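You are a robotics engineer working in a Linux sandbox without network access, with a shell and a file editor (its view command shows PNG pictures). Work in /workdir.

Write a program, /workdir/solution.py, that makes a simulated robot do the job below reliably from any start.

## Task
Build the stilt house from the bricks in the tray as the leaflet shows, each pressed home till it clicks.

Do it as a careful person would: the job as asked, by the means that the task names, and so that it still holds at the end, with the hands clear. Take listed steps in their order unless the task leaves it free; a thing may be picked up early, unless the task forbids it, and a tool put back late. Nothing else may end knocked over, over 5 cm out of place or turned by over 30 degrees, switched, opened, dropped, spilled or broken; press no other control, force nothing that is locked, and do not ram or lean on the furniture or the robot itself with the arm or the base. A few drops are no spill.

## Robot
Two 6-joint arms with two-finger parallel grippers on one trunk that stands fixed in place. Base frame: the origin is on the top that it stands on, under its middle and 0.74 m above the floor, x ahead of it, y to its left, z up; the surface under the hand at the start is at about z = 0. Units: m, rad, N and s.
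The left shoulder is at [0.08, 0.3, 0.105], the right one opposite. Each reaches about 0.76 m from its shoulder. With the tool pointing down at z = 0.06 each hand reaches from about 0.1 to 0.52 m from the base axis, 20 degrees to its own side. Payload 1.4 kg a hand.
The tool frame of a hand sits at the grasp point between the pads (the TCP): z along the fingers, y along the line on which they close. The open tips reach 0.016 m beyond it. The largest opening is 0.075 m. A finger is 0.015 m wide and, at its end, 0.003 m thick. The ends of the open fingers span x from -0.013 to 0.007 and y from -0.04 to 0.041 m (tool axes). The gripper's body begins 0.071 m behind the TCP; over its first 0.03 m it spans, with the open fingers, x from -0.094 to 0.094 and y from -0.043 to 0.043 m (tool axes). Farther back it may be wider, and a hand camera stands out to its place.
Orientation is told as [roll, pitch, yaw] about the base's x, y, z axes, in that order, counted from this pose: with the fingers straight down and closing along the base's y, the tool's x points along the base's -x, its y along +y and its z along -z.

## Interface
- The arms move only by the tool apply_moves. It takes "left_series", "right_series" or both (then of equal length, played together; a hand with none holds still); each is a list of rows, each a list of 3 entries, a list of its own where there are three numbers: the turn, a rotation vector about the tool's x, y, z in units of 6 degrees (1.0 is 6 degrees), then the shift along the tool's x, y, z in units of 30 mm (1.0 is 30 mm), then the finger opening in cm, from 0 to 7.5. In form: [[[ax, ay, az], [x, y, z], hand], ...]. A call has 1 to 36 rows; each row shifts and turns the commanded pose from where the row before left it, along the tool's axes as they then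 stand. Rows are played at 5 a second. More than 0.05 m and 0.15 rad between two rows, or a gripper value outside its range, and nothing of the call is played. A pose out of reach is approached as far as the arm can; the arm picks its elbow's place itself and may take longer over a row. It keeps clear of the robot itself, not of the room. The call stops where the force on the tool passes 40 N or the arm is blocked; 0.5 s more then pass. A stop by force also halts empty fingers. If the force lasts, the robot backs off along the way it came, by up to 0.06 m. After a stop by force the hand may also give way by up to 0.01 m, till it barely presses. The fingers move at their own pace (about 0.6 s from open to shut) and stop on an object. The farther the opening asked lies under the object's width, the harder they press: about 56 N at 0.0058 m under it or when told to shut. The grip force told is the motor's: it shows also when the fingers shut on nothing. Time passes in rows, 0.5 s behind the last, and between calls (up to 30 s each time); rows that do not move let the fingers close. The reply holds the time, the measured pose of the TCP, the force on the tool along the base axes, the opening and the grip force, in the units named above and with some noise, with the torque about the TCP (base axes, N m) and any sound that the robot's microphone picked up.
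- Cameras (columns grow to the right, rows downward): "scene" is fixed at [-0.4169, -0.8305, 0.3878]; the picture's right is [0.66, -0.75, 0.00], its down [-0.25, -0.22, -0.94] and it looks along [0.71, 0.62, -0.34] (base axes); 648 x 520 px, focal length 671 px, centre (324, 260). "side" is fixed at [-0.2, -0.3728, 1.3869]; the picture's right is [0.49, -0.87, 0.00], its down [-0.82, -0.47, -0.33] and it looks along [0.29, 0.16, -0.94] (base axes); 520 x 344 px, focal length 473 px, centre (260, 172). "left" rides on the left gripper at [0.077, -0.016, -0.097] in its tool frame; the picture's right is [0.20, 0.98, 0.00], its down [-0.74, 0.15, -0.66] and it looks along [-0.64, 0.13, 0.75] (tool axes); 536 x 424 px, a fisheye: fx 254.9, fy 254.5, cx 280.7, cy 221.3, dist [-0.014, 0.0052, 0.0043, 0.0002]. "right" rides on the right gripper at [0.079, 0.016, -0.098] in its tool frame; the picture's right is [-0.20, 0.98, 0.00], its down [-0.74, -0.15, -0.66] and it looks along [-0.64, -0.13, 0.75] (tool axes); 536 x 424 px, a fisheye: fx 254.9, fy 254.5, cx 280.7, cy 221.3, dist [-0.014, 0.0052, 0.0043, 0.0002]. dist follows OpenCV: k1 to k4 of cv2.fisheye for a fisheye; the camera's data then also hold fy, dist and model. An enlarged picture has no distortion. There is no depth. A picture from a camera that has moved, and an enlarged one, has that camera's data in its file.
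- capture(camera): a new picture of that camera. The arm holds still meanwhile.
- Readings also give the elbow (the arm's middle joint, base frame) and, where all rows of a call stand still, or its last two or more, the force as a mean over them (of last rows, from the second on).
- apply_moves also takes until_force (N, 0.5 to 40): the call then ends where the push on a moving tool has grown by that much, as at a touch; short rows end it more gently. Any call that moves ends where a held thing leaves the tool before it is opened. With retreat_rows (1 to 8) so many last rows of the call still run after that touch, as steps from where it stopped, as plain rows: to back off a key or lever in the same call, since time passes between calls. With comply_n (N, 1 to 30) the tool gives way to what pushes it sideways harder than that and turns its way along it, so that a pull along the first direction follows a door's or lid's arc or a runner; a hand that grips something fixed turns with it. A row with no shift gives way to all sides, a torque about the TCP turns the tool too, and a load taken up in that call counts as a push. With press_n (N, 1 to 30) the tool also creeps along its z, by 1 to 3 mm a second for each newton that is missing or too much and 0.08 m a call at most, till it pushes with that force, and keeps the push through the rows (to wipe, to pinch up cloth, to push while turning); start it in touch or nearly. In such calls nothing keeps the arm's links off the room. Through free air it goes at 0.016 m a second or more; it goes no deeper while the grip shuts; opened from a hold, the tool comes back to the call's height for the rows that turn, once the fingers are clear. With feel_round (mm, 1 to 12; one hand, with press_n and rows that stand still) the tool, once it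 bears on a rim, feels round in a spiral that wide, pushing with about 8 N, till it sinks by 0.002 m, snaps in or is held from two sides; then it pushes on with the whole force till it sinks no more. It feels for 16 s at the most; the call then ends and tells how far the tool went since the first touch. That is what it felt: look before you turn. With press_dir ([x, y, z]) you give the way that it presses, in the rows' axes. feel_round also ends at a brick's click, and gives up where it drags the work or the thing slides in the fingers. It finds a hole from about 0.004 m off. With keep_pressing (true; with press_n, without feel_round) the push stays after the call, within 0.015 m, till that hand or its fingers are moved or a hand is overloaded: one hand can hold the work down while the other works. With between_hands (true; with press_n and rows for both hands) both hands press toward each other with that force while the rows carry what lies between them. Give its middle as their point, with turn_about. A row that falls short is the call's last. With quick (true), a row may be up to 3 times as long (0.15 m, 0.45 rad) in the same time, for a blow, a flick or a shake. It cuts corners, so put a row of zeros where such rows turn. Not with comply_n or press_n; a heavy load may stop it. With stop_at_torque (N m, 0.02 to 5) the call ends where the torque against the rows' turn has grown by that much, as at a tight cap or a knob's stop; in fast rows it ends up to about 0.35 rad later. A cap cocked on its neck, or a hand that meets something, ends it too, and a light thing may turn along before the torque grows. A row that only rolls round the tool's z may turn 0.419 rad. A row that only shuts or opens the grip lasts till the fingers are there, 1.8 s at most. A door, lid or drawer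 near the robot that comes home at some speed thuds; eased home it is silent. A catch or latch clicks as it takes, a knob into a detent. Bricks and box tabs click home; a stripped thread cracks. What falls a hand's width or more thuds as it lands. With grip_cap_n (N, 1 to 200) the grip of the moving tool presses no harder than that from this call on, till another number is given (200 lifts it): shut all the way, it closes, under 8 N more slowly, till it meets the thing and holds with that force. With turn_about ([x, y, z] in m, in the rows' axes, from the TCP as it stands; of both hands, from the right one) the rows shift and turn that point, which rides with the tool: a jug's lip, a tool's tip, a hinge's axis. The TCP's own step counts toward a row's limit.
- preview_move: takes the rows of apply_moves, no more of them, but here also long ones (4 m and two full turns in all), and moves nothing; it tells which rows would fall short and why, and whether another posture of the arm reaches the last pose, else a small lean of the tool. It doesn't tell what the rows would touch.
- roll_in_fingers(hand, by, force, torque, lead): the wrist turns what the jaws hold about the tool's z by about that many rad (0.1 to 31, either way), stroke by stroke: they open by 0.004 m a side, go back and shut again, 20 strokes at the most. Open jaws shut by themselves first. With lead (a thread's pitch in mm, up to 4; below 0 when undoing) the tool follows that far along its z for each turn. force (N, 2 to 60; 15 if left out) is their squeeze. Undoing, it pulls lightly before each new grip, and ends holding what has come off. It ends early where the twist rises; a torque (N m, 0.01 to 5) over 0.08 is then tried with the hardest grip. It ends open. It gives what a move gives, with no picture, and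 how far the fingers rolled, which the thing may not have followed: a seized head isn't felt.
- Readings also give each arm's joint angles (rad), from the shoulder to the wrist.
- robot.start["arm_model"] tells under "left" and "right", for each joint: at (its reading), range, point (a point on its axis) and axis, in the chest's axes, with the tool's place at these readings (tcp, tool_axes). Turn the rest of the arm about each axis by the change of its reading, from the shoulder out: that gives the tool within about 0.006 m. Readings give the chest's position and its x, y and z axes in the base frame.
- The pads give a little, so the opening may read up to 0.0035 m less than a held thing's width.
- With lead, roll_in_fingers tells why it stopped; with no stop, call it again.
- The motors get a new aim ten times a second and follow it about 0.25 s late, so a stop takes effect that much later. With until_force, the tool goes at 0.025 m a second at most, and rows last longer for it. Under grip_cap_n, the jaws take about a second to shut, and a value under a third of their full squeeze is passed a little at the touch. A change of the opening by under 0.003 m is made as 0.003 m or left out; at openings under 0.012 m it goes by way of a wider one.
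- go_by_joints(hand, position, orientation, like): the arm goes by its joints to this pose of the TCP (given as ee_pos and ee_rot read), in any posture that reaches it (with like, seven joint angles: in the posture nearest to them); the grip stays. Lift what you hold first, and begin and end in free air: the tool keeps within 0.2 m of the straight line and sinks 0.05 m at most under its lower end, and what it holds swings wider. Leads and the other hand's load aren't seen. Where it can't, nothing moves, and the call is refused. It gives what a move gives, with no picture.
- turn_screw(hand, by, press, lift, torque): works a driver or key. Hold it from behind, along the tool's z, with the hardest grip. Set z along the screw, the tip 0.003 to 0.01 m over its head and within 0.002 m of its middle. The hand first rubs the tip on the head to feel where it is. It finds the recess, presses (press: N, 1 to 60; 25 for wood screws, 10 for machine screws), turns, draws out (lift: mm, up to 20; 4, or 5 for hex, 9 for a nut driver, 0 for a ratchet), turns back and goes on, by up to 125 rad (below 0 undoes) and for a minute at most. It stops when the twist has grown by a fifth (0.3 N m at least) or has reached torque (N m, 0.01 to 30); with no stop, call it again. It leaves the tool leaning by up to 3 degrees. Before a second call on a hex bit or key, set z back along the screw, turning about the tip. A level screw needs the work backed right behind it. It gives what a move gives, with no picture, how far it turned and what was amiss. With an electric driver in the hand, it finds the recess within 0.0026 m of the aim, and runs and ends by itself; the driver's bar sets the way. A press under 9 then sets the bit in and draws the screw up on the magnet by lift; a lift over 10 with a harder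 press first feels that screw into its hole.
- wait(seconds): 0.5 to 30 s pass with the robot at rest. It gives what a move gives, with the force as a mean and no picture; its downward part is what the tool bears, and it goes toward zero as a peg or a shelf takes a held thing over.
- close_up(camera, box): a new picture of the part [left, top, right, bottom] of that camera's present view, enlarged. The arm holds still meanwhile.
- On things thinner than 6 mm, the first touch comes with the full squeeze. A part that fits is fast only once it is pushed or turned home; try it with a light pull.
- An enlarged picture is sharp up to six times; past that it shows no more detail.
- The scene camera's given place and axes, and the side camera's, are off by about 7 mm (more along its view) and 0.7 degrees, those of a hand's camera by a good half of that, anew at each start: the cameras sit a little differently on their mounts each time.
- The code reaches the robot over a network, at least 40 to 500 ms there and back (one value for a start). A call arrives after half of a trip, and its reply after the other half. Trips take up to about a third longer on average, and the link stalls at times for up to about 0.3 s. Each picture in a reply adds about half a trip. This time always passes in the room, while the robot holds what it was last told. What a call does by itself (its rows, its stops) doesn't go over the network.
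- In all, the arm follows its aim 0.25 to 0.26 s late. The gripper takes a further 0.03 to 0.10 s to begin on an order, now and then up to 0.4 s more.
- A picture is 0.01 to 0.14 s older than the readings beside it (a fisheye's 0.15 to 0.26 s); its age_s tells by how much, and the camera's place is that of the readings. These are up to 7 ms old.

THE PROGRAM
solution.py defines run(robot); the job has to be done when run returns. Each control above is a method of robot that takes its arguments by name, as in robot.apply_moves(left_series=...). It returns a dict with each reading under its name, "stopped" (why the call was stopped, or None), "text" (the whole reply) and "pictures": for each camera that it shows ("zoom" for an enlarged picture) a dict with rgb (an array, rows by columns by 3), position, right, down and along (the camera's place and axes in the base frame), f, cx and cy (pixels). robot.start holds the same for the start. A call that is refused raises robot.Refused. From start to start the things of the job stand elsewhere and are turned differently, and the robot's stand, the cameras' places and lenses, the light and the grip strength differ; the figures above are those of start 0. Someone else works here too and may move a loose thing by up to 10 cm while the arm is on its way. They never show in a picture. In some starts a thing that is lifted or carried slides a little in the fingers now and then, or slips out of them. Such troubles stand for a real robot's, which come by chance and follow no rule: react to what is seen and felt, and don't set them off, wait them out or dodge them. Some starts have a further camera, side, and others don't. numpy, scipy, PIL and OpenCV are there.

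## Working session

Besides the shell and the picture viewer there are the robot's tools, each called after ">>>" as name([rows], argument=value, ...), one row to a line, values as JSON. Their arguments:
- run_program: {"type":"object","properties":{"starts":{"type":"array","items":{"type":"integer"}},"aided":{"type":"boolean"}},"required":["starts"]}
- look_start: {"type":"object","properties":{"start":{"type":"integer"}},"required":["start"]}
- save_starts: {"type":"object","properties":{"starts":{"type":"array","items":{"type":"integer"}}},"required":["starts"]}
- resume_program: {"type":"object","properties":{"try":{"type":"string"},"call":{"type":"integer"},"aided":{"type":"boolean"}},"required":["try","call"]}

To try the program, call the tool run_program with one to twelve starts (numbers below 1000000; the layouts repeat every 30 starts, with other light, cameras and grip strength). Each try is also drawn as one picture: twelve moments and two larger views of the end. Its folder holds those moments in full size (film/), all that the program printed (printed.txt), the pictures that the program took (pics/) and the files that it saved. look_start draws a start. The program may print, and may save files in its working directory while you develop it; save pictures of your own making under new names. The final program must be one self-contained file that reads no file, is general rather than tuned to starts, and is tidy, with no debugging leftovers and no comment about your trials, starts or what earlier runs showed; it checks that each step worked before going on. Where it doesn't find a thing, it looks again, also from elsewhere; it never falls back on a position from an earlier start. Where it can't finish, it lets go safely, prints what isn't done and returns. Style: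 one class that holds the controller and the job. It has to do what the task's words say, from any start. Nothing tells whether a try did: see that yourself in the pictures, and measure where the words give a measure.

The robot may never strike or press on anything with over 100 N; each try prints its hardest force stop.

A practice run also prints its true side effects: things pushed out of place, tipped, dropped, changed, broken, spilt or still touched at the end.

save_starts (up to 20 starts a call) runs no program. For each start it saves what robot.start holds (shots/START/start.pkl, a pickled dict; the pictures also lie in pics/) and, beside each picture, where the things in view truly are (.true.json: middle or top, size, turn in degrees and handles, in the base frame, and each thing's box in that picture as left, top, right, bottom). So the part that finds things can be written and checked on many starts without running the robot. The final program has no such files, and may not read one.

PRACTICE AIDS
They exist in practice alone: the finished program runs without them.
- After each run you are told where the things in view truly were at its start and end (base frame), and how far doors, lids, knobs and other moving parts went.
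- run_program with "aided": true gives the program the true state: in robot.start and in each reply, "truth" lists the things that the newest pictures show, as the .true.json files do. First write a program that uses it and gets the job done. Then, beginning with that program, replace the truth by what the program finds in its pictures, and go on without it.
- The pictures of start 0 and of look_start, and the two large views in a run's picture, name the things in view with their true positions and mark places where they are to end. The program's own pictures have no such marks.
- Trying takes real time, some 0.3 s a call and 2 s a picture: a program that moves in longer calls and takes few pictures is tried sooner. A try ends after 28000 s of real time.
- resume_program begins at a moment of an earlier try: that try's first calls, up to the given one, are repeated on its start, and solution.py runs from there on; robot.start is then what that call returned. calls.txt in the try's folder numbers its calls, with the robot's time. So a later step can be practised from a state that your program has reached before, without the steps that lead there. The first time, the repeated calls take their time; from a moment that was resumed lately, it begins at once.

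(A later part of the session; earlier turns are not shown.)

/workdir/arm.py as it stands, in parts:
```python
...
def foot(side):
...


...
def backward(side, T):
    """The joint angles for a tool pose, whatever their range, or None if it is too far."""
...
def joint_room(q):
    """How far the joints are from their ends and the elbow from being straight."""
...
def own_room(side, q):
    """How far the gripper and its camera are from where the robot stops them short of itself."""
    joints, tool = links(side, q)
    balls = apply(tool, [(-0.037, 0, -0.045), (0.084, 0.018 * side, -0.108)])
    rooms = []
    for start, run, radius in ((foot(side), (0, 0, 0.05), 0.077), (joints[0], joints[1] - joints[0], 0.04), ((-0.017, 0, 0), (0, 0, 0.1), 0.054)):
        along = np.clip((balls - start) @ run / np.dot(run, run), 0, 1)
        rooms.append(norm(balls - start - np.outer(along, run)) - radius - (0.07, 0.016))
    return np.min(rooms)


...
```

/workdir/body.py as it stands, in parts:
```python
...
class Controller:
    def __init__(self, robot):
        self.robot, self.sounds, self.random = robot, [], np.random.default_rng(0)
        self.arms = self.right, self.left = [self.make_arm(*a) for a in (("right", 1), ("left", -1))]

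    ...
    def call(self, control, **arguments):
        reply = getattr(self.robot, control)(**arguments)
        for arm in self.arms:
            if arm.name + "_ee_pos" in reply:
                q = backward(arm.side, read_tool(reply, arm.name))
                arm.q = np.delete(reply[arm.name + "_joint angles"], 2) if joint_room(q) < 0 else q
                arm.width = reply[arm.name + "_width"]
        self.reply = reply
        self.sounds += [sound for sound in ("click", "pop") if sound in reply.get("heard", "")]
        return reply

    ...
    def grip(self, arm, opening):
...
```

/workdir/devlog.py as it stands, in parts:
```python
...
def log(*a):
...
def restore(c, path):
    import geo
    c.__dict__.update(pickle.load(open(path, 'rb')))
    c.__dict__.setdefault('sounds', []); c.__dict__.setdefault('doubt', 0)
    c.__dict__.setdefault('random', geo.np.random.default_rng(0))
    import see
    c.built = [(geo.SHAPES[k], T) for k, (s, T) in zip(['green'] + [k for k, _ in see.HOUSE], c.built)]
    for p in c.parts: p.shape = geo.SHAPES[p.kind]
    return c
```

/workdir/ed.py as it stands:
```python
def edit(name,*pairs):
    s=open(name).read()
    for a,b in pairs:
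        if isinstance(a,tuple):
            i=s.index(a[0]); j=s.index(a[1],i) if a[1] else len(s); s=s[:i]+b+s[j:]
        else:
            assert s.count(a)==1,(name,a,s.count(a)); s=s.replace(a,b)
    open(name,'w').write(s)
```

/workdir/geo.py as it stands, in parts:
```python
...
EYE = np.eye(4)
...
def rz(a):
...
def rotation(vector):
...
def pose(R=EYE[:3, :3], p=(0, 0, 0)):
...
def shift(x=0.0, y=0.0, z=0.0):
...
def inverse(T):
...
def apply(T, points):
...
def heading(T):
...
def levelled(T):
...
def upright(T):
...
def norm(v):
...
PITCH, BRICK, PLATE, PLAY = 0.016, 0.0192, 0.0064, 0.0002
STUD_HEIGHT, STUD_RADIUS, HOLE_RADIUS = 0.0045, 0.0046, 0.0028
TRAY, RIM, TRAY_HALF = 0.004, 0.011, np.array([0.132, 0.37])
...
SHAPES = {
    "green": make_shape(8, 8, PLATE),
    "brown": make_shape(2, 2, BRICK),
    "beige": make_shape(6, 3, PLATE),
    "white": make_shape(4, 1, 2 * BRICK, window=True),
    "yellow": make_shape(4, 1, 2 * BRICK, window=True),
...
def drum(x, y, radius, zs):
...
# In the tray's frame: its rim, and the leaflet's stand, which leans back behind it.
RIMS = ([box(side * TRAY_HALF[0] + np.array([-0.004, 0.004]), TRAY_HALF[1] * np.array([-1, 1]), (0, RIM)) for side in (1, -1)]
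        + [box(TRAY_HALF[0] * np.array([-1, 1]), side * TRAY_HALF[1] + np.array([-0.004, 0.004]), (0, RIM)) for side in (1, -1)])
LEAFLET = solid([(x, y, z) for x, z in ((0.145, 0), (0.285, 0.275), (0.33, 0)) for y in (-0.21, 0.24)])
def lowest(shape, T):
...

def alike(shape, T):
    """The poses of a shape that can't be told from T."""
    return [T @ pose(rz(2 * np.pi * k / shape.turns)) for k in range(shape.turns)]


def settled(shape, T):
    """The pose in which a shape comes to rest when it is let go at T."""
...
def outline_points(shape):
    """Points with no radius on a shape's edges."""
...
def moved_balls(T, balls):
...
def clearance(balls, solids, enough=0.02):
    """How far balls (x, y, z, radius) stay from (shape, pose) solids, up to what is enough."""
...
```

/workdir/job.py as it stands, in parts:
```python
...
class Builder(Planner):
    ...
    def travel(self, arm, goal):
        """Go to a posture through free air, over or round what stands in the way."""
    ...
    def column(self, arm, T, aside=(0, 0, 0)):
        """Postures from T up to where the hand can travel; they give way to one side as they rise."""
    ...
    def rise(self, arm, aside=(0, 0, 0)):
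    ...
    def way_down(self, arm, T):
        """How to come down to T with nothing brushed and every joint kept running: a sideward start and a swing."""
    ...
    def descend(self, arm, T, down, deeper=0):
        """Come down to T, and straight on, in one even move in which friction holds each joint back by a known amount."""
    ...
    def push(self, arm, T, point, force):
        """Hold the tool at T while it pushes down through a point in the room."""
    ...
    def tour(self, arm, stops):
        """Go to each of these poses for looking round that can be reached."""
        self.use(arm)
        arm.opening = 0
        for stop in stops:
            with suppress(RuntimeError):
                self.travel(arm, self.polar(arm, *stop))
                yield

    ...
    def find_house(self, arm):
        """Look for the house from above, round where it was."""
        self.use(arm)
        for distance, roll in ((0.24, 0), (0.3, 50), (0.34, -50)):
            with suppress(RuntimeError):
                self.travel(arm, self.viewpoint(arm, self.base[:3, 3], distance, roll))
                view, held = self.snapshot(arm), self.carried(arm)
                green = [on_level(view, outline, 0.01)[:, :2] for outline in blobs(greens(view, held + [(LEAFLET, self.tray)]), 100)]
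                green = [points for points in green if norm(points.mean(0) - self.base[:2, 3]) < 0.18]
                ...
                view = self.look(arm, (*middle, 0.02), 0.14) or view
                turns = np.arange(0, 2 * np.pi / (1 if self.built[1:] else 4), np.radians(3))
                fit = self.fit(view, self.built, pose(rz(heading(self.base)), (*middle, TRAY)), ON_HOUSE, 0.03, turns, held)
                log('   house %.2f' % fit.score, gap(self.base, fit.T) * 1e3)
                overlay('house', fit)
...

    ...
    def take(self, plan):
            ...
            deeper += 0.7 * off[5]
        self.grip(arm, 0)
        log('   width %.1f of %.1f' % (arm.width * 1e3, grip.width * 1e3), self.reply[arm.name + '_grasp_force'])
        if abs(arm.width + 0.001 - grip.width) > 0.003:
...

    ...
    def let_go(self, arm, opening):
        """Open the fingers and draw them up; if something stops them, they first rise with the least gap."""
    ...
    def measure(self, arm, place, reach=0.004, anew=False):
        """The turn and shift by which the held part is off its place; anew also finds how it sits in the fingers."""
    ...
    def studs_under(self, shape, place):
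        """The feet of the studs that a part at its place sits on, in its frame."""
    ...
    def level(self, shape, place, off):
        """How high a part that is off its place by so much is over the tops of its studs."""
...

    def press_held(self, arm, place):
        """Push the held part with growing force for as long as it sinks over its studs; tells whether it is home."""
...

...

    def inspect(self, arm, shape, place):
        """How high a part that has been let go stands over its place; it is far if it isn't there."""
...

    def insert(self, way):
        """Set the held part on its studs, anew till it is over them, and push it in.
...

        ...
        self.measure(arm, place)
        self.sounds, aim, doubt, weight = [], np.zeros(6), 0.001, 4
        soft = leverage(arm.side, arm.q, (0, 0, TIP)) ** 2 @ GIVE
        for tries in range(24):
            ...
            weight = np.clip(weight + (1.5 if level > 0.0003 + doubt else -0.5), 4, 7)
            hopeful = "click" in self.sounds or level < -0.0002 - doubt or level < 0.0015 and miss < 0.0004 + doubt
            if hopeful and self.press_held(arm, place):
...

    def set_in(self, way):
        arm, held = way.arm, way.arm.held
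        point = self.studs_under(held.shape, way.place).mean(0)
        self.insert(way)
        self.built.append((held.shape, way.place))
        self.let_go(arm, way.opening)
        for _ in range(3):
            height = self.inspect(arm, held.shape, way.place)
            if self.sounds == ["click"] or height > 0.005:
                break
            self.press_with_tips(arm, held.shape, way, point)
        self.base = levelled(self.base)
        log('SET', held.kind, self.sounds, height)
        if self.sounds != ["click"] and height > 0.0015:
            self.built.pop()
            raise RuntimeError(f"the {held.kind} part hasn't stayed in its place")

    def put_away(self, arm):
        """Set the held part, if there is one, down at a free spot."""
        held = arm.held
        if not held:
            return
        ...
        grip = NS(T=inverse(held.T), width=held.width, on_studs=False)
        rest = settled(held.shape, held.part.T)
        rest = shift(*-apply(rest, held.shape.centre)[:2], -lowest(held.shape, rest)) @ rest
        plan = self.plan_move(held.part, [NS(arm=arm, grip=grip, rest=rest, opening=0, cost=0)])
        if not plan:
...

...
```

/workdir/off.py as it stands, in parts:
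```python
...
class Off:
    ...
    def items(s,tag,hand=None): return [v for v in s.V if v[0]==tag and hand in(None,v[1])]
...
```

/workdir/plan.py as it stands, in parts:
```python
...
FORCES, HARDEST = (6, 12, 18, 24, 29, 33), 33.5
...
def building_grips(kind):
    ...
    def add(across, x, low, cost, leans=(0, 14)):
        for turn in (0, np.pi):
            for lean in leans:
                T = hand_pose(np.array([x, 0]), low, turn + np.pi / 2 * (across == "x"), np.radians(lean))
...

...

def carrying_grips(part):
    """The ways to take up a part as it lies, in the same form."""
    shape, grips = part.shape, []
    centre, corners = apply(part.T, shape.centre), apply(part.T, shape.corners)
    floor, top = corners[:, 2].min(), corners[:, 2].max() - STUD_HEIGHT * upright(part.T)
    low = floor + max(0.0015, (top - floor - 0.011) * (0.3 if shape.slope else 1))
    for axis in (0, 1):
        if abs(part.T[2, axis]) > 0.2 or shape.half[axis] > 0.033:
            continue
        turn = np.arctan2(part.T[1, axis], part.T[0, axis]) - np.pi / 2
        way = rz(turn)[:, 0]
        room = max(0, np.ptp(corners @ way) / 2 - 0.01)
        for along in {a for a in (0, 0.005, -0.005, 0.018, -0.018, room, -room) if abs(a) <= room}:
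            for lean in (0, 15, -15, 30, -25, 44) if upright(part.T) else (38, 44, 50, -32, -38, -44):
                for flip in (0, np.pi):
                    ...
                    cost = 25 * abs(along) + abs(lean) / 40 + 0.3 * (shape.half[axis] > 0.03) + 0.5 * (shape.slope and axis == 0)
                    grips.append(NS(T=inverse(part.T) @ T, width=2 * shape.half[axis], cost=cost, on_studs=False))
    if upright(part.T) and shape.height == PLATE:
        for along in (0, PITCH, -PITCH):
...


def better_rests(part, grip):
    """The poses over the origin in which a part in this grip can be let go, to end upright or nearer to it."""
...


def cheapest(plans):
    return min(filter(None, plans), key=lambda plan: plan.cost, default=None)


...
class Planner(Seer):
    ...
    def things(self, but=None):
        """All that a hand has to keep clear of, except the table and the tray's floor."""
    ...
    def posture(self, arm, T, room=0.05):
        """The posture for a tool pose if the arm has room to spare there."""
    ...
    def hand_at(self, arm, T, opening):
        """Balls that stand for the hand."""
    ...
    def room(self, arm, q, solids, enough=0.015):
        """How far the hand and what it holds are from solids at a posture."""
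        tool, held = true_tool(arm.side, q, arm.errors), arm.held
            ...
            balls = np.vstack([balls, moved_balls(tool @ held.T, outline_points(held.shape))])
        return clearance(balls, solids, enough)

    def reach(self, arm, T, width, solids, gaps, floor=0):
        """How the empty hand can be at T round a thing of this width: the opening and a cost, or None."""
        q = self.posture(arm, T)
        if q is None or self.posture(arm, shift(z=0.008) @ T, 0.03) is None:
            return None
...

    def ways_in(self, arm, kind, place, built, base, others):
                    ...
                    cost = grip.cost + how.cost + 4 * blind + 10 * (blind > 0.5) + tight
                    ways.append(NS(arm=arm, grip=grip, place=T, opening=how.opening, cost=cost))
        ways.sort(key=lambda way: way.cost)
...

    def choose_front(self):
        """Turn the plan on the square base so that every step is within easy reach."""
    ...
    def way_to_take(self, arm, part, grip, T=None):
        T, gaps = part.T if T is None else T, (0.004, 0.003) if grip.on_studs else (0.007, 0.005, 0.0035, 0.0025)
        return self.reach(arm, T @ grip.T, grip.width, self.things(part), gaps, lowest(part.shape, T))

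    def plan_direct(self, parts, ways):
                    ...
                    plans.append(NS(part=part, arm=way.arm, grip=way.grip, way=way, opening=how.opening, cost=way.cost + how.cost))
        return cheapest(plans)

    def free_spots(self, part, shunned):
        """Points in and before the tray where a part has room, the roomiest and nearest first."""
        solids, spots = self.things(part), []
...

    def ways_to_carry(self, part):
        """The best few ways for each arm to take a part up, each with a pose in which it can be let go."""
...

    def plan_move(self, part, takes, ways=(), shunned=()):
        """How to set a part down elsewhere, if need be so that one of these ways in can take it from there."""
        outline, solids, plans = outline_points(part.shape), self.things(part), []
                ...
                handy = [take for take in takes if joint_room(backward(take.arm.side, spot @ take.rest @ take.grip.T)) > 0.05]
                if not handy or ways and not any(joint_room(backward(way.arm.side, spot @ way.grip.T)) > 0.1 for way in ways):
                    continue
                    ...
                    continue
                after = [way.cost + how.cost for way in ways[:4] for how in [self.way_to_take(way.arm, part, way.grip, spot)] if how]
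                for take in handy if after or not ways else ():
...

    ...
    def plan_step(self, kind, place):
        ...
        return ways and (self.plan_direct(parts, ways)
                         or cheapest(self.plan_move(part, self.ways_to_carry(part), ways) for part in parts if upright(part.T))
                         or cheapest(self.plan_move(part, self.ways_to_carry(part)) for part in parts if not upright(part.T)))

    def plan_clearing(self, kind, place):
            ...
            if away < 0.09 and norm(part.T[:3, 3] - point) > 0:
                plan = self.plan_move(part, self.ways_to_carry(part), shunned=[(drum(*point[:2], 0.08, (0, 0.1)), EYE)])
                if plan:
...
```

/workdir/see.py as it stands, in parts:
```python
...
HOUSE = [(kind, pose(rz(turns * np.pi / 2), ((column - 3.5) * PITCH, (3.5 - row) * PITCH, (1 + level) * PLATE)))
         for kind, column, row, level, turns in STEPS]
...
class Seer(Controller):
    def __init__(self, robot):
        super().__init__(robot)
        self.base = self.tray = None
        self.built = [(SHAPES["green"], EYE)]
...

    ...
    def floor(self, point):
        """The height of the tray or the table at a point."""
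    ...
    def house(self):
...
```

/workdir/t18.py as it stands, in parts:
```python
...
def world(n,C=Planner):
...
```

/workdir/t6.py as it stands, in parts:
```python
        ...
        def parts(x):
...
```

View /workdir/v/a.jpg

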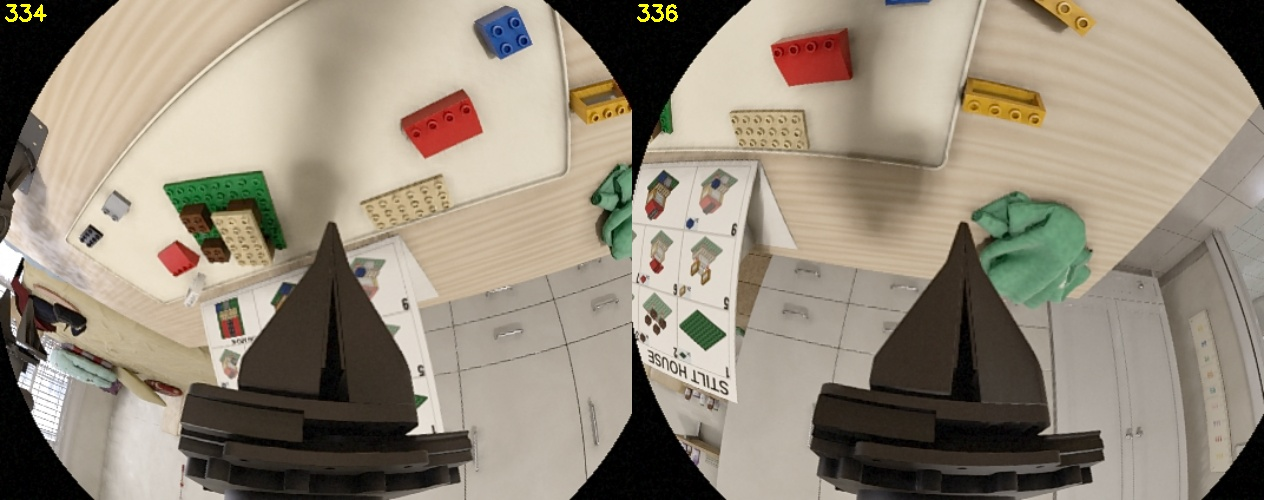

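```bash
cd /workdir
python3 - <<'P'
from ed import edit
edit('arm.py',
('''    """How far the gripper and its camera are from where the robot stops them short of itself."""''',
 '''    """How far the hand is from where the robot stops it short of itself."""'''),
('''    rooms = []
    for start, run, radius in ((foot(side), (0, 0, 0.05), 0.077), (joints[0], joints[1] - joints[0], 0.04), ((-0.017, 0, 0), (0, 0, 0.1), 0.054)):
        along = np.clip((balls - start) @ run / np.dot(run, run), 0, 1)
        rooms.append(norm(balls - start - np.outer(along, run)) - radius - (0.07, 0.016))
    return np.min(rooms)''',
'''    rooms = [norm((joints[2] - foot(-side))[:2]) - 0.135]
    for start, run, radius in ((foot(side), (0, 0, 0.05), 0.077), (foot(-side), (0, 0, 0.05), 0.085),
                               (joints[0], joints[1] - joints[0], 0.04), ((-0.017, 0, 0), (0, 0, 0.1), 0.054)):
        along = np.clip((balls - start) @ run / np.dot(run, run), 0, 1)
        rooms.extend(norm(balls - start - np.outer(along, run)) - radius - (0.07, 0.016))
    return min(rooms)'''))
edit('plan.py',
('''        """How far the hand and what it holds are from solids at a posture."""''','''        """How far the hand and what it holds are from solids, and from the robot, at a posture."""'''),
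('''        return clearance(balls, solids, enough)

    def reach''','''        return min(clearance(balls, solids, enough), own_room(arm.side, q) + enough)

    def reach'''),
('''        if q is None or self.posture(arm, shift(z=0.008) @ T, 0.03) is None:''','''        if q is None or own_room(arm.side, q) < 0.003 or self.posture(arm, shift(z=0.008) @ T, 0.03) is None:'''),
('''        return self.reach(arm, T @ grip.T, grip.width, self.things(part), gaps, lowest(part.shape, T))''',
'''        floor = self.floor(T[:3, 3])
        return self.reach(arm, shift(z=floor - lowest(part.shape, T)) @ T @ grip.T, grip.width, self.things(part), gaps, floor)'''))
edit('geo.py',('''(0, RIM)) for side in (1, -1)]
''','''(0, 0.01)) for side in (1, -1)]
'''),('''(0, RIM)) for side in (1, -1)])''','''(0, 0.01)) for side in (1, -1)])'''))
P
cat > t37.py <<'P'
from t18 import *
rng=np.random.default_rng(int(sys.argv[1])); res={}
for n in (0,3,7,11):
    c=world(n); c.choose_front()
    for k,P in HOUSE[:8]: c.built.append((SHAPES[k],P)); c.parts.remove([p for p in c.parts if p.kind==k][0]) if 0 else None
    c.parts=[p for p in c.parts if p.kind in('red','blue','black')]
    for kind in sys.argv[2:]:
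        S=SHAPES[kind]
        for i,rest in enumerate(S.rests[1:],1):
            for _ in range(2):
                while True:
                    p=apply(c.tray,(rng.uniform(-.12,.12),rng.uniform(-.35,.35),TRAY))
                    T=pose(rz(rng.uniform(0,6.3)),p)@rest
                    if clearance(moved_balls(T,outline_points(S)),c.things())>.003: break
                part=NS(kind=kind,shape=S,T=T,score=1); c.parts.append(part); out=''; t=time.process_time()
                for _ in range(6):
                    m=c.plan_upright(part) if hasattr(c,'plan_upright') else c.plan_move(part,c.ways_to_carry(part))
                    if not m: out+='!'; break
                    part.T=settled(S,m.spot); out+=m.arm.name[0]
                    if upright(part.T): break
                c.parts=c.parts[:-1]
                res.setdefault((kind,i,tuple(rest[2,:3].round(1).tolist())),[]).append(out+('' if out[-1]!='!' else '(%.0f,%.0f)'%tuple(p[:2]*100))+':%.0fs'%(time.process_time()-t))
for k,v in res.items(): print(k,*v)
P
(python3 t37.py 0 yellow brown beige > o1.txt & python3 t37.py 1 red grey black > o2.txt; wait); cat o1.txt o2.txt; python3 t36.py | head -3
```

```text
('yellow', 1, (1.0, 0.0, 0.0)) l:0s r:0s r:0s r:0s r:0s l:0s r:0s r:0s
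('yellow', 2, (0.0, 1.0, 0.0)) l:0s r:0s r:0s r:0s r:0s r:0s r:0s r:0s
('yellow', 3, (0.0, 0.0, -1.0)) r!(38,-41):0s rr:1s l!(46,17):0s r!(44,-31):0s rl:1s r!(24,-31):1s rr:1s rl:1s
('brown', 1, (1.0, 0.0, 0.0)) r:0s !(25,-46):0s !(33,16):0s !(37,-35):0s l:0s !(42,-29):0s l:0s !(39,-49):0s
('brown', 2, (0.0, 0.0, -1.0)) r!(26,-43):0s rl:1s r!(36,-42):0s rl:1s r!(35,-53):0s rr:1s r!(31,-41):1s rl:1s
('beige', 1, (0.0, 1.0, 0.0)) !(27,-5):0s !(39,-49):0s !(25,-13):0s !(28,-21):0s !(30,-47):0s !(24,-8):0s !(34,-40):0s !(27,-7):0s
('beige', 2, (0.0, 0.0, -1.0)) !(36,8):0s !(27,1):0s !(42,16):0s !(39,-26):0s !(33,4):0s !(25,-37):0s !(34,3):0s !(38,4):0s
('red', 1, (1.0, 0.0, 0.0)) r:1s !(25,-1):0s l:0s !(31,-26):0s r:0s r:0s r:0s !(26,-22):0s
('red', 2, (0.0, 1.0, 0.0)) r:0s !(22,-38):0s !(35,-33):0s !(35,7):0s !(25,-32):0s !(42,-30):0s !(36,-38):0s r:0s
('red', 3, (0.0, -1.0, 0.0)) r:0s !(29,-48):0s !(44,-39):0s r:0s r:0s l:0s r:0s l:0s
('red', 4, (-0.4, 0.0, -0.9)) !(20,1):0s !(21,-51):0s !(32,5):0s !(34,-22):0s !(39,-55):0s !(30,-55):0s !(23,-41):0s !(39,5):0s
('grey', 1, (1.0, 0.0, 0.0)) !(37,5):0s r:0s r:0s l:0s r:0s r:0s !(27,-28):0s r:0s
('grey', 2, (0.0, 1.0, 0.0)) !(34,2):0s r:0s !(44,3):0s !(30,7):0s r:0s r:0s r:0s !(35,5):0s
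('grey', 3, (0.0, -1.0, 0.0)) !(37,5):0s r:0s l:0s r:0s r:0s !(43,-23):0s r:0s r:0s
('grey', 4, (-0.6, 0.0, -0.8)) !(37,-52):0s !(21,-30):0s !(27,-12):0s !(40,-29):0s !(41,-55):0s !(41,6):0s !(25,9):0s !(34,9):0s
('black', 1, (0.0, 1.0, 0.0)) !(19,-12):0s l:0s !(24,-36):0s r:0s !(25,-28):0s !(37,-32):0s l:0s !(28,12):0s
('black', 2, (0.0, 0.0, -1.0)) r!(18,-39):1s rr:1s r!(38,-30):1s rr:1s r!(26,-34):1s r!(32,-51):0s ll:1s r!(38,-5):1s
[('yellow', array([0.274, 0.334]), np.float64(71.0)), ('yellow', array([0.37 , 0.327]), np.float64(91.0)), ('red', array([0.354, 0.164]), np.float64(7.0)), ('blue', array([0.284, 0.241]), np.float64(10.0)), ('beige', array([0.434, 0.098]), np.float64(89.0)), ('white', array([0.067, 0.139]), np.float64(82.0)), ('black', array([ 0.244, -0.357]), np.float64(87.0)), ('red', array([ 0.37 , -0.236]), np.float64(-178.0)), ('grey', array([ 0.239, -0.217]), np.float64(91.0)), ('white', array([ 0.436, -0.279]), np.float64(110.0))]
[ 0.331 -0.071] -2.220446049250313e-16 [ 0.352 -0.099] -115.62893370621676
[0.103 0.169 0.001]
```

```bash
cd /workdir && python3 - <<'P'
from ed import edit
edit('geo.py',
('''def alike(shape, T):''','''def centred(shape, T):
    """A pose shifted so that the shape stands on the level z = 0 with its centre over the origin."""
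    return shift(*-apply(T, shape.centre)[:2], -lowest(shape, T)) @ T


def alike(shape, T):'''))
edit('plan.py',
('''def carrying_grips(part):
    """The ways to take up a part as it lies, in the same form."""
    shape, grips = part.shape, []
    centre, corners = apply(part.T, shape.centre), apply(part.T, shape.corners)
    floor, top = corners[:, 2].min(), corners[:, 2].max() - STUD_HEIGHT * upright(part.T)
    low = floor + max(0.0015, (top - floor - 0.011) * (0.3 if shape.slope else 1))
    for axis in (0, 1):
        if abs(part.T[2, axis]) > 0.2 or shape.half[axis] > 0.033:
            continue
        turn = np.arctan2(part.T[1, axis], part.T[0, axis]) - np.pi / 2
''','''def carrying_grips(shape, lying, leans):
    """The ways to take up a part as it lies, in the same form."""
    centre, corners, grips = apply(lying, shape.centre), apply(lying, shape.corners), []
    floor, top = corners[:, 2].min(), corners[:, 2].max() - STUD_HEIGHT * upright(lying)
    low = floor + max(0.0015, (top - floor - 0.011) * (0.3 if shape.slope else 1))
    for axis in (0, 1):
        if abs(lying[2, axis]) > 0.2 or shape.half[axis] > 0.033:
            continue
        turn = np.arctan2(lying[1, axis], lying[0, axis]) - np.pi / 2
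'''),
('''            for lean in (0, 15, -15, 30, -25, 44) if upright(part.T) else (38, 44, 50, -32, -38, -44):''','''            for lean in leans:'''),
('''grips.append(NS(T=inverse(part.T) @ T, width''','''grips.append(NS(T=inverse(lying) @ T, width'''),
('''    if upright(part.T) and shape.height == PLATE:''','''    if upright(lying) and shape.height == PLATE:'''),
(('def better_rests(','def cheapest('),'''def better_rests(shape, lying, grip):
    """The poses over the origin in which a lying part in this grip can be let go, to end upright or nearer to it."""
    axis, poses = grip.T[:3, 1], []
    for rest in (T for rest in shape.rests for T in alike(shape, rest)):
        if rest[2, 2] > lying[2, 2] + 0.5 and abs(rest[2, :3] @ axis) < 0.1:
            for short in (0, 0.2, -0.2):
                T = centred(shape, rest @ pose(rotation(short * axis)))
                if -(T @ grip.T)[2, 2] > 0.55 and apply(T @ grip.T, [(-0.094, 0, -0.046), (0.1, 0, -0.085)])[:, 2].min() > 0.004:
                    poses.append(T)
                    break
    return poses


'''),
(('    def ways_to_carry(','    def plan_move('),'''    def ways_to_carry(self, part, righting=False, lying=None):
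        """The best few ways for each arm to take a part up, each with a pose in which it can be let go."""
        shape, lying, takes = part.shape, part.T if lying is None else lying, []
        grips = carrying_grips(shape, lying, (38, 44, 50, -32, -38, -44) if righting else (0, 15, -15, 30, -25, 44))
        for arm in self.arms:
            found = (NS(arm=arm, grip=grip, rest=rest, opening=how.opening, cost=grip.cost + how.cost + 0.5 * (arm is self.left) - 3 * rest[2, 2])
                     for grip in grips for rest in (better_rests(shape, lying, grip) if righting else [centred(shape, lying)])
                     for how in [self.way_to_take(arm, part, grip, lying)] if how)
            takes += islice(found, 8)
        return sorted(takes, key=lambda take: take.cost)

'''),
('''    def plan_move(self, part, takes, ways=(), shunned=()):
        """How to set a part down elsewhere, if need be so that one of these ways in can take it from there."""''',
'''    def moves(self, part, takes, ways=(), shunned=()):
        """Plans for setting a part down elsewhere, if need be so that one of these ways in can take it from there."""'''),
('''not any(joint_room(backward(way.arm.side, spot @ way.grip.T)) > 0.1 for way in ways):''','''not any(joint_room(backward(way.arm.side, spot @ handy[0].rest @ way.grip.T)) > 0.1 for way in ways):'''),
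('''self.way_to_take(way.arm, part, way.grip, spot)] if how]''','''self.way_to_take(way.arm, part, way.grip, spot @ handy[0].rest)] if how]'''),
('''                break
        return cheapest(plans)

    def ways_for''','''                break
        return plans

    def plan_righting(self, part):
        """How to turn a lying part toward upright, or else to lay it anew so that this can be done."""
        return (cheapest(self.moves(part, self.ways_to_carry(part, True)))
                or cheapest(move for move in self.moves(part, self.ways_to_carry(part)) if self.ways_to_carry(part, True, move.spot)))

    def ways_for'''),
('''                         or cheapest(self.plan_move(part, self.ways_to_carry(part), ways) for part in parts if upright(part.T))
                         or cheapest(self.plan_move(part, self.ways_to_carry(part)) for part in parts if not upright(part.T)))''',
'''                         or cheapest(move for part in parts if upright(part.T) for move in self.moves(part, self.ways_to_carry(part), ways))
                         or cheapest(self.plan_righting(part) for part in parts if not upright(part.T)))'''),
('''plan = self.plan_move(part, self.ways_to_carry(part), shunned=[(drum(*point[:2], 0.08, (0, 0.1)), EYE)])''','''plan = cheapest(self.moves(part, self.ways_to_carry(part), shunned=[(drum(*point[:2], 0.08, (0, 0.1)), EYE)]))'''))
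edit('job.py',
('''        rest = settled(held.shape, held.part.T)
        rest = shift(*-apply(rest, held.shape.centre)[:2], -lowest(held.shape, rest)) @ rest
        plan = self.plan_move(held.part, [NS(arm=arm, grip=grip, rest=rest, opening=0, cost=0)])''',
'''        rest = centred(held.shape, settled(held.shape, held.part.T))
        plan = cheapest(self.moves(held.part, [NS(arm=arm, grip=grip, rest=rest, opening=0, cost=0)]))'''))
P
sed -i "s/m=c.plan_upright(part) if .*/m=c.plan_righting(part)/" t37.py
(python3 t37.py 0 yellow brown > o1.txt & python3 t37.py 1 red grey black > o2.txt; wait); cat o1.txt o2.txt
```

```text
('yellow', 1, (1.0, 0.0, 0.0)) l:0s r:0s lr:1s l:1s l:0s r:0s r:0s l:0s
('yellow', 2, (0.0, 1.0, 0.0)) l:0s r:0s r:0s lr:2s r:0s rr:2s r:1s rr:2s
('yellow', 3, (0.0, 0.0, -1.0)) rrr:2s rr:1s rrr:2s rrr:2s rr:1s rl:1s rl:1s lrl:2s
('brown', 1, (1.0, 0.0, 0.0)) r:0s rr:1s l:0s l:0s rr:2s rr:1s r:0s rr:2s
('brown', 2, (0.0, 0.0, -1.0)) rrr:2s rl:1s ll:1s rrr:2s lr:1s rrr:2s rr:1s rl:1s
('red', 1, (1.0, 0.0, 0.0)) r:1s rr:2s l:0s rr:1s r:0s r:0s r:1s rr:2s
('red', 2, (0.0, 1.0, 0.0)) r:0s rr:1s rr:1s rl:1s rr:2s rr:1s rr:1s r:0s
('red', 3, (0.0, -1.0, 0.0)) r:0s rr:1s rr:1s r:0s r:0s l:1s r:0s l:0s
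('red', 4, (-0.4, 0.0, -0.9)) !(20,1):1s !(21,-51):1s !(32,5):1s !(34,-22):1s !(39,-55):1s !(30,-55):1s !(23,-41):1s !(39,5):1s
('grey', 1, (1.0, 0.0, 0.0)) rl:1s r:0s r:0s l:0s r:1s r:0s rr:1s r:0s
('grey', 2, (0.0, 1.0, 0.0)) rl:1s r:0s !(44,3):0s rl:1s r:0s r:0s r:0s rl:2s
('grey', 3, (0.0, -1.0, 0.0)) rr:2s r:0s l:0s r:0s r:0s !(43,-23):0s r:1s r:0s
('grey', 4, (-0.6, 0.0, -0.8)) !(37,-52):1s !(21,-30):1s !(27,-12):1s !(40,-29):1s !(41,-55):1s !(41,6):1s !(25,9):1s !(34,9):1s
('black', 1, (0.0, 1.0, 0.0)) rl:1s l:0s rrrrrr:24s r:0s rr:1s rr:1s l:0s lr:1s
('black', 2, (0.0, 0.0, -1.0)) rrrrrr:13s rr:1s rrr:2s rr:1s rrr:2s rrr:2s ll:1s rrl:2s
```

```bash
cd /workdir && python3 - <<'P'
from ed import edit
edit('body.py',
('''        self.robot, self.sounds, self.random = robot, [], np.random.default_rng(0)
''','''        self.robot, self.clicks, self.clicked, self.random = robot, 0, False, np.random.default_rng(0)
'''),
('''        self.sounds += [sound for sound in ("click", "pop") if sound in reply.get("heard", "")]
''','''        for sound, count in (("click", 1), ("pop", -1)):
            if sound in reply.get("heard", ""):
                self.clicks, self.clicked = self.clicks + count, count > 0
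'''))
edit('plan.py',('''ways.append(NS(arm=arm, grip=grip, place=T,''','''ways.append(NS(arm=arm, shape=SHAPES[kind], grip=grip, place=T,'''))
edit('see.py',('''        self.base = self.tray = None''','''        self.base = self.tray = self.last_way = None'''))
edit('devlog.py',("c.__dict__.setdefault('sounds', []);","c.__dict__.setdefault('clicks', 0); c.__dict__.setdefault('clicked', False); c.__dict__.setdefault('last_way', None);"))
edit('job.py',
('''        for distance, roll in ((0.24, 0), (0.3, 50), (0.34, -50)):''','''        for distance, roll, turned in ((0.24, 0, 45), (0.3, 50, 45), (0.34, -50, 180)):'''),
('''                turns = np.arange(0, 2 * np.pi / (1 if self.built[1:] else 4), np.radians(3))
''','''                turns = np.radians(np.arange(-turned, turned, 3))
'''),
('''        self.grip(arm, 0)
        log('   width''','''        with suppress(RuntimeError):
            self.grip(arm, 0)
        log('   width'''),
(('    def press_held(','    def inspect('),'''    def press(self, arm, T, point, studs, sunk=lambda: True):
        """Push through a point with growing force till a part on so many studs clicks or isn't sunk over them.

        With enough force for these studs the hand also bears to each side in turn, which levels the part.
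        """
        pushes = [(force, turn) for force in FORCES for turn in ((0, 1, 5, 3, 7) if force > 6 + 2 * studs else (0,))]
        for force, turn in pushes:
            aside = shift(*0.0045 * (turn > 0) * rz(heading(self.base) + turn * np.pi / 4)[:, 0]) @ T
            felt = self.push(arm, aside, point, force)
            if self.clicked or turn == 0 and (felt > HARDEST or force > FORCES[0] and not sunk()):
                break
        self.push(arm, aside, point, 0)

    def press_held(self, arm, place):
        """Press the held part in; tells whether it is home."""
        base, held = self.base, arm.held
        studs, levels = self.studs_under(held.shape, place), [0]

        def sunk():
            levels.append(self.level(held.shape, place, self.measure(arm, place)))
            return levels[-1] < -0.0008

        self.press(arm, base @ place @ shift(z=0.001) @ inverse(held.T), apply(base @ place, studs.mean(0)), len(studs), sunk)
        self.base = base
        return self.clicked or levels[-1] < -0.003 and self.measure(arm, place, anew=True)[5] < 0.002

    def press_with_tips(self, arm, way):
        """Press a part of the house with the fingertips, if they have room on it."""
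        shape, R, studs = way.shape, way.grip.T[:3, :3], self.studs_under(way.shape, way.place)
        top = (*(shape.studs if shape.slope else studs).mean(0)[:2], shape.height + STUD_HEIGHT)
        top = (0.003, 0, 0.0175) if shape is SHAPES["red"] else top
        opening = 0 if shape.window and abs(R[1, 1]) > 0.5 else 0.013
        T = self.base @ way.place @ pose(R, top - TIP * R[:, 2])
        over = shift(z=0.004) @ T
        if clearance(self.hand_at(arm, over, opening), self.house()) > 0:
            self.grip(arm, opening)
            self.travel(arm, self.column(arm, over)[-1])
            self.descend(arm, over, self.way_down(arm, over), 0.004)
            self.clicked = False
            self.press(arm, T, apply(self.base @ way.place, top), len(studs))
            self.rise(arm)

'''),
('''        self.sounds, aim, doubt, weight = [], np.zeros(6), 0.001, 4
''','''        self.clicks, self.clicked, aim, doubt, weight = 0, False, np.zeros(6), 0.001, 4
'''),
('''hopeful = "click" in self.sounds or level''','''hopeful = self.clicked or level'''),
(('    def set_in(','    def put_away('),'''    def set_in(self, way):
        """Build the held part in; if its click isn't heard, or something pops, press it and the part before it once more."""
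        arm, held = way.arm, way.arm.held
        self.insert(way)
        self.built.append((held.shape, way.place))
        self.let_go(arm, way.opening)
        for pressed in (way, self.last_way or way, way, None):
            height = self.inspect(arm, held.shape, way.place)
            if not pressed or height > 0.005 or height < 0.0015 and self.clicks > 0:
                break
            self.press_with_tips(arm, pressed)
        self.base = levelled(self.base)
        log('SET', held.kind, self.clicks, '%.1f' % (height * 1e3))
        if self.clicks <= 0:
            if height > 0.0015:
                self.built.pop()
                raise RuntimeError(f"the {held.kind} part hasn't stayed in its place")
            print(f"A {held.kind} part is in its place, but its click wasn't heard.")
        self.last_way = way

'''))
P
./ms.sh 019_start112 298 380 | cut -c1-80 | head -70
```

```text
298 inspect 0.34 2 -6 -3 0.2 0.0 0.2
298 SET beige ['click'] 0.00024660848272633
298 PLAN beige ('beige', 'right', ([320.33, -41.86]), ([369.09, 119.33]), (4.3),
301 locate 0.34 0 -0 4 1.5 1.7 3.6
301 TROUBLE the beige part can't be taken that way
304 house 0.35 -1 -3 -2 0.3 0.3 -0.3
308 PLAN beige ('beige', 'left', ([300.33, -41.86]), ([370.56, 121. ]), (5.0), '
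312 locate 0.49 -1 -0 -6 0.4 -1.8 -2.2
314 locate 0.49 -1 -0 -0 -0.2 -0.1 -0.3
316 at grip -1 1 5 -0.3 -0.1 1.4
318 at grip 2 -2 3 -0.9 -0.2 0.4
322 held 0.49 1 -9 7 0.4 0.2 -0.1
326 PLAN beige ('beige', 'right', 'direct', ([300.33, -41.86]), (5.0), 'lean 0')
330 locate 0.40 0 -1 -2 1.3 2.5 0.3
332 locate 0.40 0 -1 0 0.1 -0.6 -0.6
334 at grip 1 9 -2 1.4 -0.0 1.5
336 at grip -1 3 0 1.0 0.8 0.5
340 m .35 .37 off -5 -6 -6 7.1 -0.6 25.5 | slid 9 -0.3 0.0 0.1
343 m .33 .37 off -1 0 -3 0.8 1.9 8.5 | slid 17 -0.2 0.2 -0.1
346 m .34 .37 off -0 -3 -3 1.1 0.2 4.8 | slid 3 -0.3 -0.0 0.3
349 m .34 .37 off 1 -5 -1 0.1 1.2 5.3 | slid 9 -0.1 0.2 -0.2
352 m .34 .37 off -4 -1 2 0.2 1.4 5.1 | slid 13 -0.2 0.1 0.0
355 m .33 .37 off -2 -2 0 2.7 -0.7 6.6 | slid 4 -0.3 -0.0 0.2
358 m .33 .36 off -6 -4 10 1.6 -0.9 6.7 | slid 3 -0.2 0.0 0.1
361 m .32 .36 off -5 -14 8 4.1 -2.0 7.2 | slid -7 0.1 0.1 -0.4
364 m .34 .36 off -10 -10 2 3.9 -2.8 6.8 | slid -0 -0.0 0.1 -0.2
367 m .34 .36 off -8 -20 6 5.2 -1.9 7.3 | slid -11 0.2 0.2 -0.6
370 m .34 .36 off -17 -10 -3 2.8 -2.9 6.5 | slid -3 -0.0 0.0 -0.3
373 m .35 .36 off -15 -15 1 4.0 -3.0 6.8 | slid -5 0.1 0.1 -0.5
376 m .34 .36 off -14 -13 2 4.2 -2.7 6.8 | slid -4 0.1 0.1 -0.6
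379 m .34 .36 off -12 -12 2 4.3 -2.9 6.7 | slid -3 0.2 0.1 -0.6
```

```bash
cd /workdir && python3 -m pyflakes job.py plan.py 2>/dev/null | grep -v "may be undefined\|unable to detect" ; python3 t18.py 27 19 25 && cp devrun.py solution.py
```

```text
27 11s m7 f-115 bro 1.6 bro 1.6 bro 1.6 L> bro 2.0 bei 1.9 L> bei 5.2 whi 2.0 whi 2.9 L> yel 2.4 L> yel 2.6 R> red 2.3 L> red 2.1 bla 2.5 R> gre 2.8 L> blu 2.7
19 6s m13 f-160 bro 1.5 bro 1.5 bro 1.5 bro 1.5 bei 1.8 bei 5.2 whi 1.7 whi 4.1 yel 2.5 L^0.98 yel 2.6 red 1.7 red 1.8 bla 2.5 R> gre 2.9 blu 6.6
25 8s m15 f-12 bro 1.6 bro 1.6 bro 1.6 bro 1.7 bei 1.8 bei 4.9 R> whi 1.7 R> whi 1.5 yel 2.4 yel 2.5 red 1.7 red 2.2 bla 2.2 R> gre 3.8 blu 2.5
```

>>> run_program(starts=[142,145,147,148])

```text
start 142: the program ran to its end; ended at 2331 s after 1720 calls; force stops 1, the hardest at 40 N; side effects: none; picture: runs/027_start142/film.png
truly, at the start (base frame, m): green base plate middle [0.282, -0.195, 0.009], turned 171.0 degrees; brown two-by-two brick middle [0.396, -0.57, 0.012], turned -178.0 degrees; brown two-by-two brick middle [0.305, -0.573, 0.012], turned -156.0 degrees; brown two-by-two brick middle [0.302, 0.0, 0.016], turned 88.0 degrees; brown two-by-two brick middle [0.3, -0.322, 0.016], turned 92.0 degrees; beige three-by-six building plate middle [0.367, -0.442, 0.009], turned 92.0 degrees; beige three-by-six building plate middle [0.37, 0.121, 0.009], turned -89.0 degrees; white one-by-four window frame middle [0.233, 0.046, 0.025], turned -88.0 degrees; white one-by-four window frame middle [0.437, -0.339, 0.025], turned 106.0 degrees; yellow one-by-four window frame middle [0.303, 0.083, 0.025], turned 45.0 degrees; yellow one-by-four window frame middle [0.376, 0.241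, 0.021], turned -159.0 degrees; red three-by-four sloped brick middle [0.368, -0.337, 0.016], turned -177.0 degrees; red three-by-four sloped brick middle [0.417, 0.013, 0.016], turned 68.0 degrees; black two-by-four building plate middle [0.24, -0.492, 0.009], turned 155.0 degrees; grey two-by-two sloped brick middle [0.239, -0.318, 0.016], turned 91.0 degrees; blue two-by-two brick middle [0.302, 0.157, 0.016], turned -94.0 degrees
truly, at the end (base frame, m): green base plate middle [0.28, -0.192, 0.009], turned 171.0 degrees; brown two-by-two brick middle [0.396, -0.57, 0.012], turned -177.0 degrees; brown two-by-two brick middle [0.308, -0.579, 0.012], turned -157.0 degrees; brown two-by-two brick middle [0.299, -0.344, 0.016], turned -33.0 degrees; brown two-by-two brick middle [0.255, -0.139, 0.022], turned -99.0 degrees; beige three-by-six building plate middle [0.368, -0.442, 0.009], turned 92.0 degrees; beige three-by-six building plate middle [0.372, 0.121, 0.009], turned -89.0 degrees; white one-by-four window frame middle [0.235, 0.046, 0.025], turned -88.0 degrees; white one-by-four window frame middle [0.438, -0.339, 0.025], turned 106.0 degrees; yellow one-by-four window frame middle [0.305, 0.083, 0.025], turned 45.0 degrees; yellow one-by-four window frame middle [0.376, 0.241, 0.021], turned -159.0 degrees; red three-by-four sloped brick middle [0.37, -0.337, 0.016], turned -177.0 degrees; red three-by-four sloped brick middle [0.419, 0.013, 0.016], turned 68.0 degrees; black two-by-four building plate middle [0.241, -0.492, 0.009], turned 155.0 degrees; grey two-by-two sloped brick middle [0.24, -0.318, 0.016], turned 91.0 degrees; blue two-by-two brick middle [0.304, 0.157, 0.016], turned -94.0 degrees
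Not built in: brown, brown, brown, beige, beige, white, white, yellow, yellow, red, red, black, grey, blue

start 145: the program ran to its end; ended at 2933 s after 2201 calls; force stops 0; side effects: none; picture: runs/027_start145/film.png
truly, at the start (base frame, m): green base plate middle [0.281, -0.337, 0.009], turned -102.0 degrees; brown two-by-two brick middle [0.253, -0.623, 0.016], turned 92.0 degrees; brown two-by-two brick middle [0.189, -0.529, 0.016], turned -92.0 degrees; brown two-by-two brick middle [0.378, -0.179, 0.016], turned -81.0 degrees; brown two-by-two brick middle [0.384, -0.585, 0.016], turned 67.0 degrees; beige three-by-six building plate middle [0.317, -0.592, 0.009], turned 92.0 degrees; beige three-by-six building plate middle [0.324, -0.072, 0.009], turned 177.0 degrees; white one-by-four window frame middle [-0.012, -0.114, 0.021], turned 168.0 degrees; white one-by-four window frame middle [0.338, -0.736, 0.021], turned 179.0 degrees; yellow one-by-four window frame middle [0.223, -0.109, 0.025], turned -158.0 degrees; yellow one-by-four window frame middle [0.181, -0.012, 0.025], turned 87.0 degrees; red three-by-four sloped brick middle [0.326, -0.465, 0.016], turned -85.0 degrees; red three-by-four sloped brick middle [0.272, -0.175, 0.016], turned -78.0 degrees; black two-by-four building plate middle [0.052, -0.614, 0.005], turned -69.0 degrees; grey two-by-two sloped brick middle [0.382, -0.66, 0.016], turned -29.0 degrees; blue two-by-two brick middle [0.283, 0.078, 0.012], turned -86.0 degrees
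truly, at the end (base frame, m): green base plate middle [0.289, -0.333, 0.009], turned -101.0 degrees; brown two-by-two brick middle [0.329, -0.291, 0.022], turned 169.0 degrees; brown two-by-two brick middle [0.266, -0.28, 0.022], turned -11.0 degrees; brown two-by-two brick middle [0.254, -0.342, 0.022], turned 169.0 degrees; brown two-by-two brick middle [0.317, -0.354, 0.022], turned 80.0 degrees; beige three-by-six building plate middle [0.315, -0.321, 0.035], turned -101.0 degrees; beige three-by-six building plate middle [0.268, -0.312, 0.035], turned -101.0 degrees; white one-by-four window frame middle [0.29, -0.325, 0.057], turned 169.0 degrees; white one-by-four window frame middle [0.299, -0.278, 0.057], turned 169.0 degrees; yellow one-by-four window frame middle [0.334, -0.308, 0.057], turned 79.0 degrees; yellow one-by-four window frame middle [0.255, -0.294, 0.057], turned 79.0 degrees; red three-by-four sloped brick middle [0.318, -0.306, 0.086], turned -11.0 degrees; red three-by-four sloped brick middle [0.271, -0.297, 0.086], turned 169.0 degrees; black two-by-four building plate middle [0.294, -0.301, 0.099], turned 79.0 degrees; grey two-by-two sloped brick middle [0.28, -0.38, 0.022], turned -101.0 degrees; blue two-by-two brick middle [0.236, -0.464, 0.016], turned 43.0 degrees
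Not built in: blue

start 147: the program ran to its end; ended at 1619 s after 1078 calls; force stops 0; side effects: none; picture: runs/027_start147/film.png
truly, at the start (base frame, m): green base plate middle [0.351, -0.097, 0.009], turned -25.0 degrees; brown two-by-two brick middle [0.303, -0.373, 0.016], turned 92.0 degrees; brown two-by-two brick middle [0.292, -0.317, 0.016], turned -121.0 degrees; brown two-by-two brick middle [0.345, 0.265, 0.016], turned -149.0 degrees; brown two-by-two brick middle [0.3, -0.222, 0.016], turned 92.0 degrees; beige three-by-six building plate middle [0.367, -0.342, 0.009], turned 92.0 degrees; beige three-by-six building plate middle [0.433, 0.102, 0.009], turned 90.0 degrees; white one-by-four window frame middle [0.065, 0.137, 0.021], turned 83.0 degrees; white one-by-four window frame middle [0.438, -0.275, 0.025], turned -69.0 degrees; yellow one-by-four window frame middle [0.366, 0.333, 0.021], turned 91.0 degrees; yellow one-by-four window frame middle [0.271, 0.34, 0.021], turned 71.0 degrees; red three-by-four sloped brick middle [0.368, -0.237, 0.016], turned -177.0 degrees; red three-by-four sloped brick middle [0.352, 0.168, 0.016], turned 7.0 degrees; black two-by-four building plate middle [0.24, -0.357, 0.009], turned 88.0 degrees; grey two-by-two sloped brick middle [0.239, -0.218, 0.016], turned 91.0 degrees; blue two-by-two brick middle [0.282, 0.244, 0.016], turned 11.0 degrees
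truly, at the end (base frame, m): green base plate middle [0.35, -0.095, 0.009], turned -24.0 degrees; brown two-by-two brick middle [0.381, -0.144, 0.022], turned 156.0 degrees; brown two-by-two brick middle [0.349, -0.059, 0.022], turned -24.0 degrees; brown two-by-two brick middle [0.322, -0.118, 0.022], turned -114.0 degrees; brown two-by-two brick middle [0.407, -0.086, 0.022], turned 156.0 degrees; beige three-by-six building plate middle [0.375, -0.08, 0.035], turned 156.0 degrees; beige three-by-six building plate middle [0.355, -0.124, 0.035], turned -24.0 degrees; white one-by-four window frame middle [0.259, 0.122, 0.025], turned 23.0 degrees; white one-by-four window frame middle [0.401, -0.118, 0.057], turned 66.0 degrees; yellow one-by-four window frame middle [0.366, 0.333, 0.021], turned 91.0 degrees; yellow one-by-four window frame middle [0.271, 0.34, 0.021], turned 71.0 degrees; red three-by-four sloped brick middle [0.368, -0.237, 0.016], turned -177.0 degrees; red three-by-four sloped brick middle [0.352, 0.169, 0.016], turned 7.0 degrees; black two-by-four building plate middle [0.24, -0.357, 0.009], turned 88.0 degrees; grey two-by-two sloped brick middle [0.238, -0.218, 0.016], turned 91.0 degrees; blue two-by-two brick middle [0.282, 0.245, 0.016], turned 11.0 degrees
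Not built in: white, yellow, yellow, red, red, black, grey, blue

start 148: the program ran to its end; ended at 1074 s after 647 calls; force stops 1, the hardest at 54 N; side effects: none; picture: runs/027_start148/film.png
truly, at the start (base frame, m): green base plate middle [0.364, -0.194, 0.009], turned 127.0 degrees; brown two-by-two brick middle [0.293, -0.339, 0.016], turned -99.0 degrees; brown two-by-two brick middle [0.181, -0.439, 0.012], turned 90.0 degrees; brown two-by-two brick middle [0.281, 0.232, 0.012], turned -120.0 degrees; brown two-by-two brick middle [0.427, -0.368, 0.016], turned -7.0 degrees; beige three-by-six building plate middle [0.398, -0.457, 0.009], turned -16.0 degrees; beige three-by-six building plate middle [0.397, 0.122, 0.009], turned 170.0 degrees; white one-by-four window frame middle [0.091, 0.059, 0.021], turned -175.0 degrees; white one-by-four window frame middle [0.271, -0.517, 0.025], turned -11.0 degrees; yellow one-by-four window frame middle [0.296, 0.017, 0.025], turned 36.0 degrees; yellow one-by-four window frame middle [0.408, 0.24, 0.021], turned -19.0 degrees; red three-by-four sloped brick middle [0.368, -0.337, 0.016], turned -177.0 degrees; red three-by-four sloped brick middle [0.368, 0.012, 0.016], turned 3.0 degrees; black two-by-four building plate middle [0.24, -0.457, 0.009], turned 88.0 degrees; grey two-by-two sloped brick middle [0.239, -0.318, 0.016], turned 91.0 degrees; blue two-by-two brick middle [0.261, 0.12, 0.016], turned -159.0 degrees
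truly, at the end (base frame, m): green base plate middle [0.262, -0.153, 0.013], turned 177.0 degrees; brown two-by-two brick middle [0.312, -0.123, 0.023], turned -93.0 degrees; brown two-by-two brick middle [0.248, -0.12, 0.027], turned 177.0 degrees; brown two-by-two brick middle [0.245, -0.184, 0.027], turned -93.0 degrees; brown two-by-two brick middle [0.309, -0.187, 0.023], turned 87.0 degrees; beige three-by-six building plate middle [0.281, -0.129, 0.039], turned -3.0 degrees; beige three-by-six building plate middle [0.399, -0.443, 0.009], turned -115.0 degrees; white one-by-four window frame middle [0.091, 0.059, 0.021], turned -175.0 degrees; white one-by-four window frame middle [0.271, -0.517, 0.025], turned -11.0 degrees; yellow one-by-four window frame middle [0.296, 0.017, 0.025], turned 36.0 degrees; yellow one-by-four window frame middle [0.408, 0.24, 0.021], turned -19.0 degrees; red three-by-four sloped brick middle [0.369, -0.337, 0.016], turned -177.0 degrees; red three-by-four sloped brick middle [0.368, 0.012, 0.016], turned 3.0 degrees; black two-by-four building plate middle [0.24, -0.457, 0.009], turned 88.0 degrees; grey two-by-two sloped brick middle [0.239, -0.318, 0.016], turned 91.0 degrees; blue two-by-two brick middle [0.261, 0.12, 0.016], turned -159.0 degrees
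Not built in: beige, beige, white, white, yellow, yellow, red, red, black, grey, blue
```

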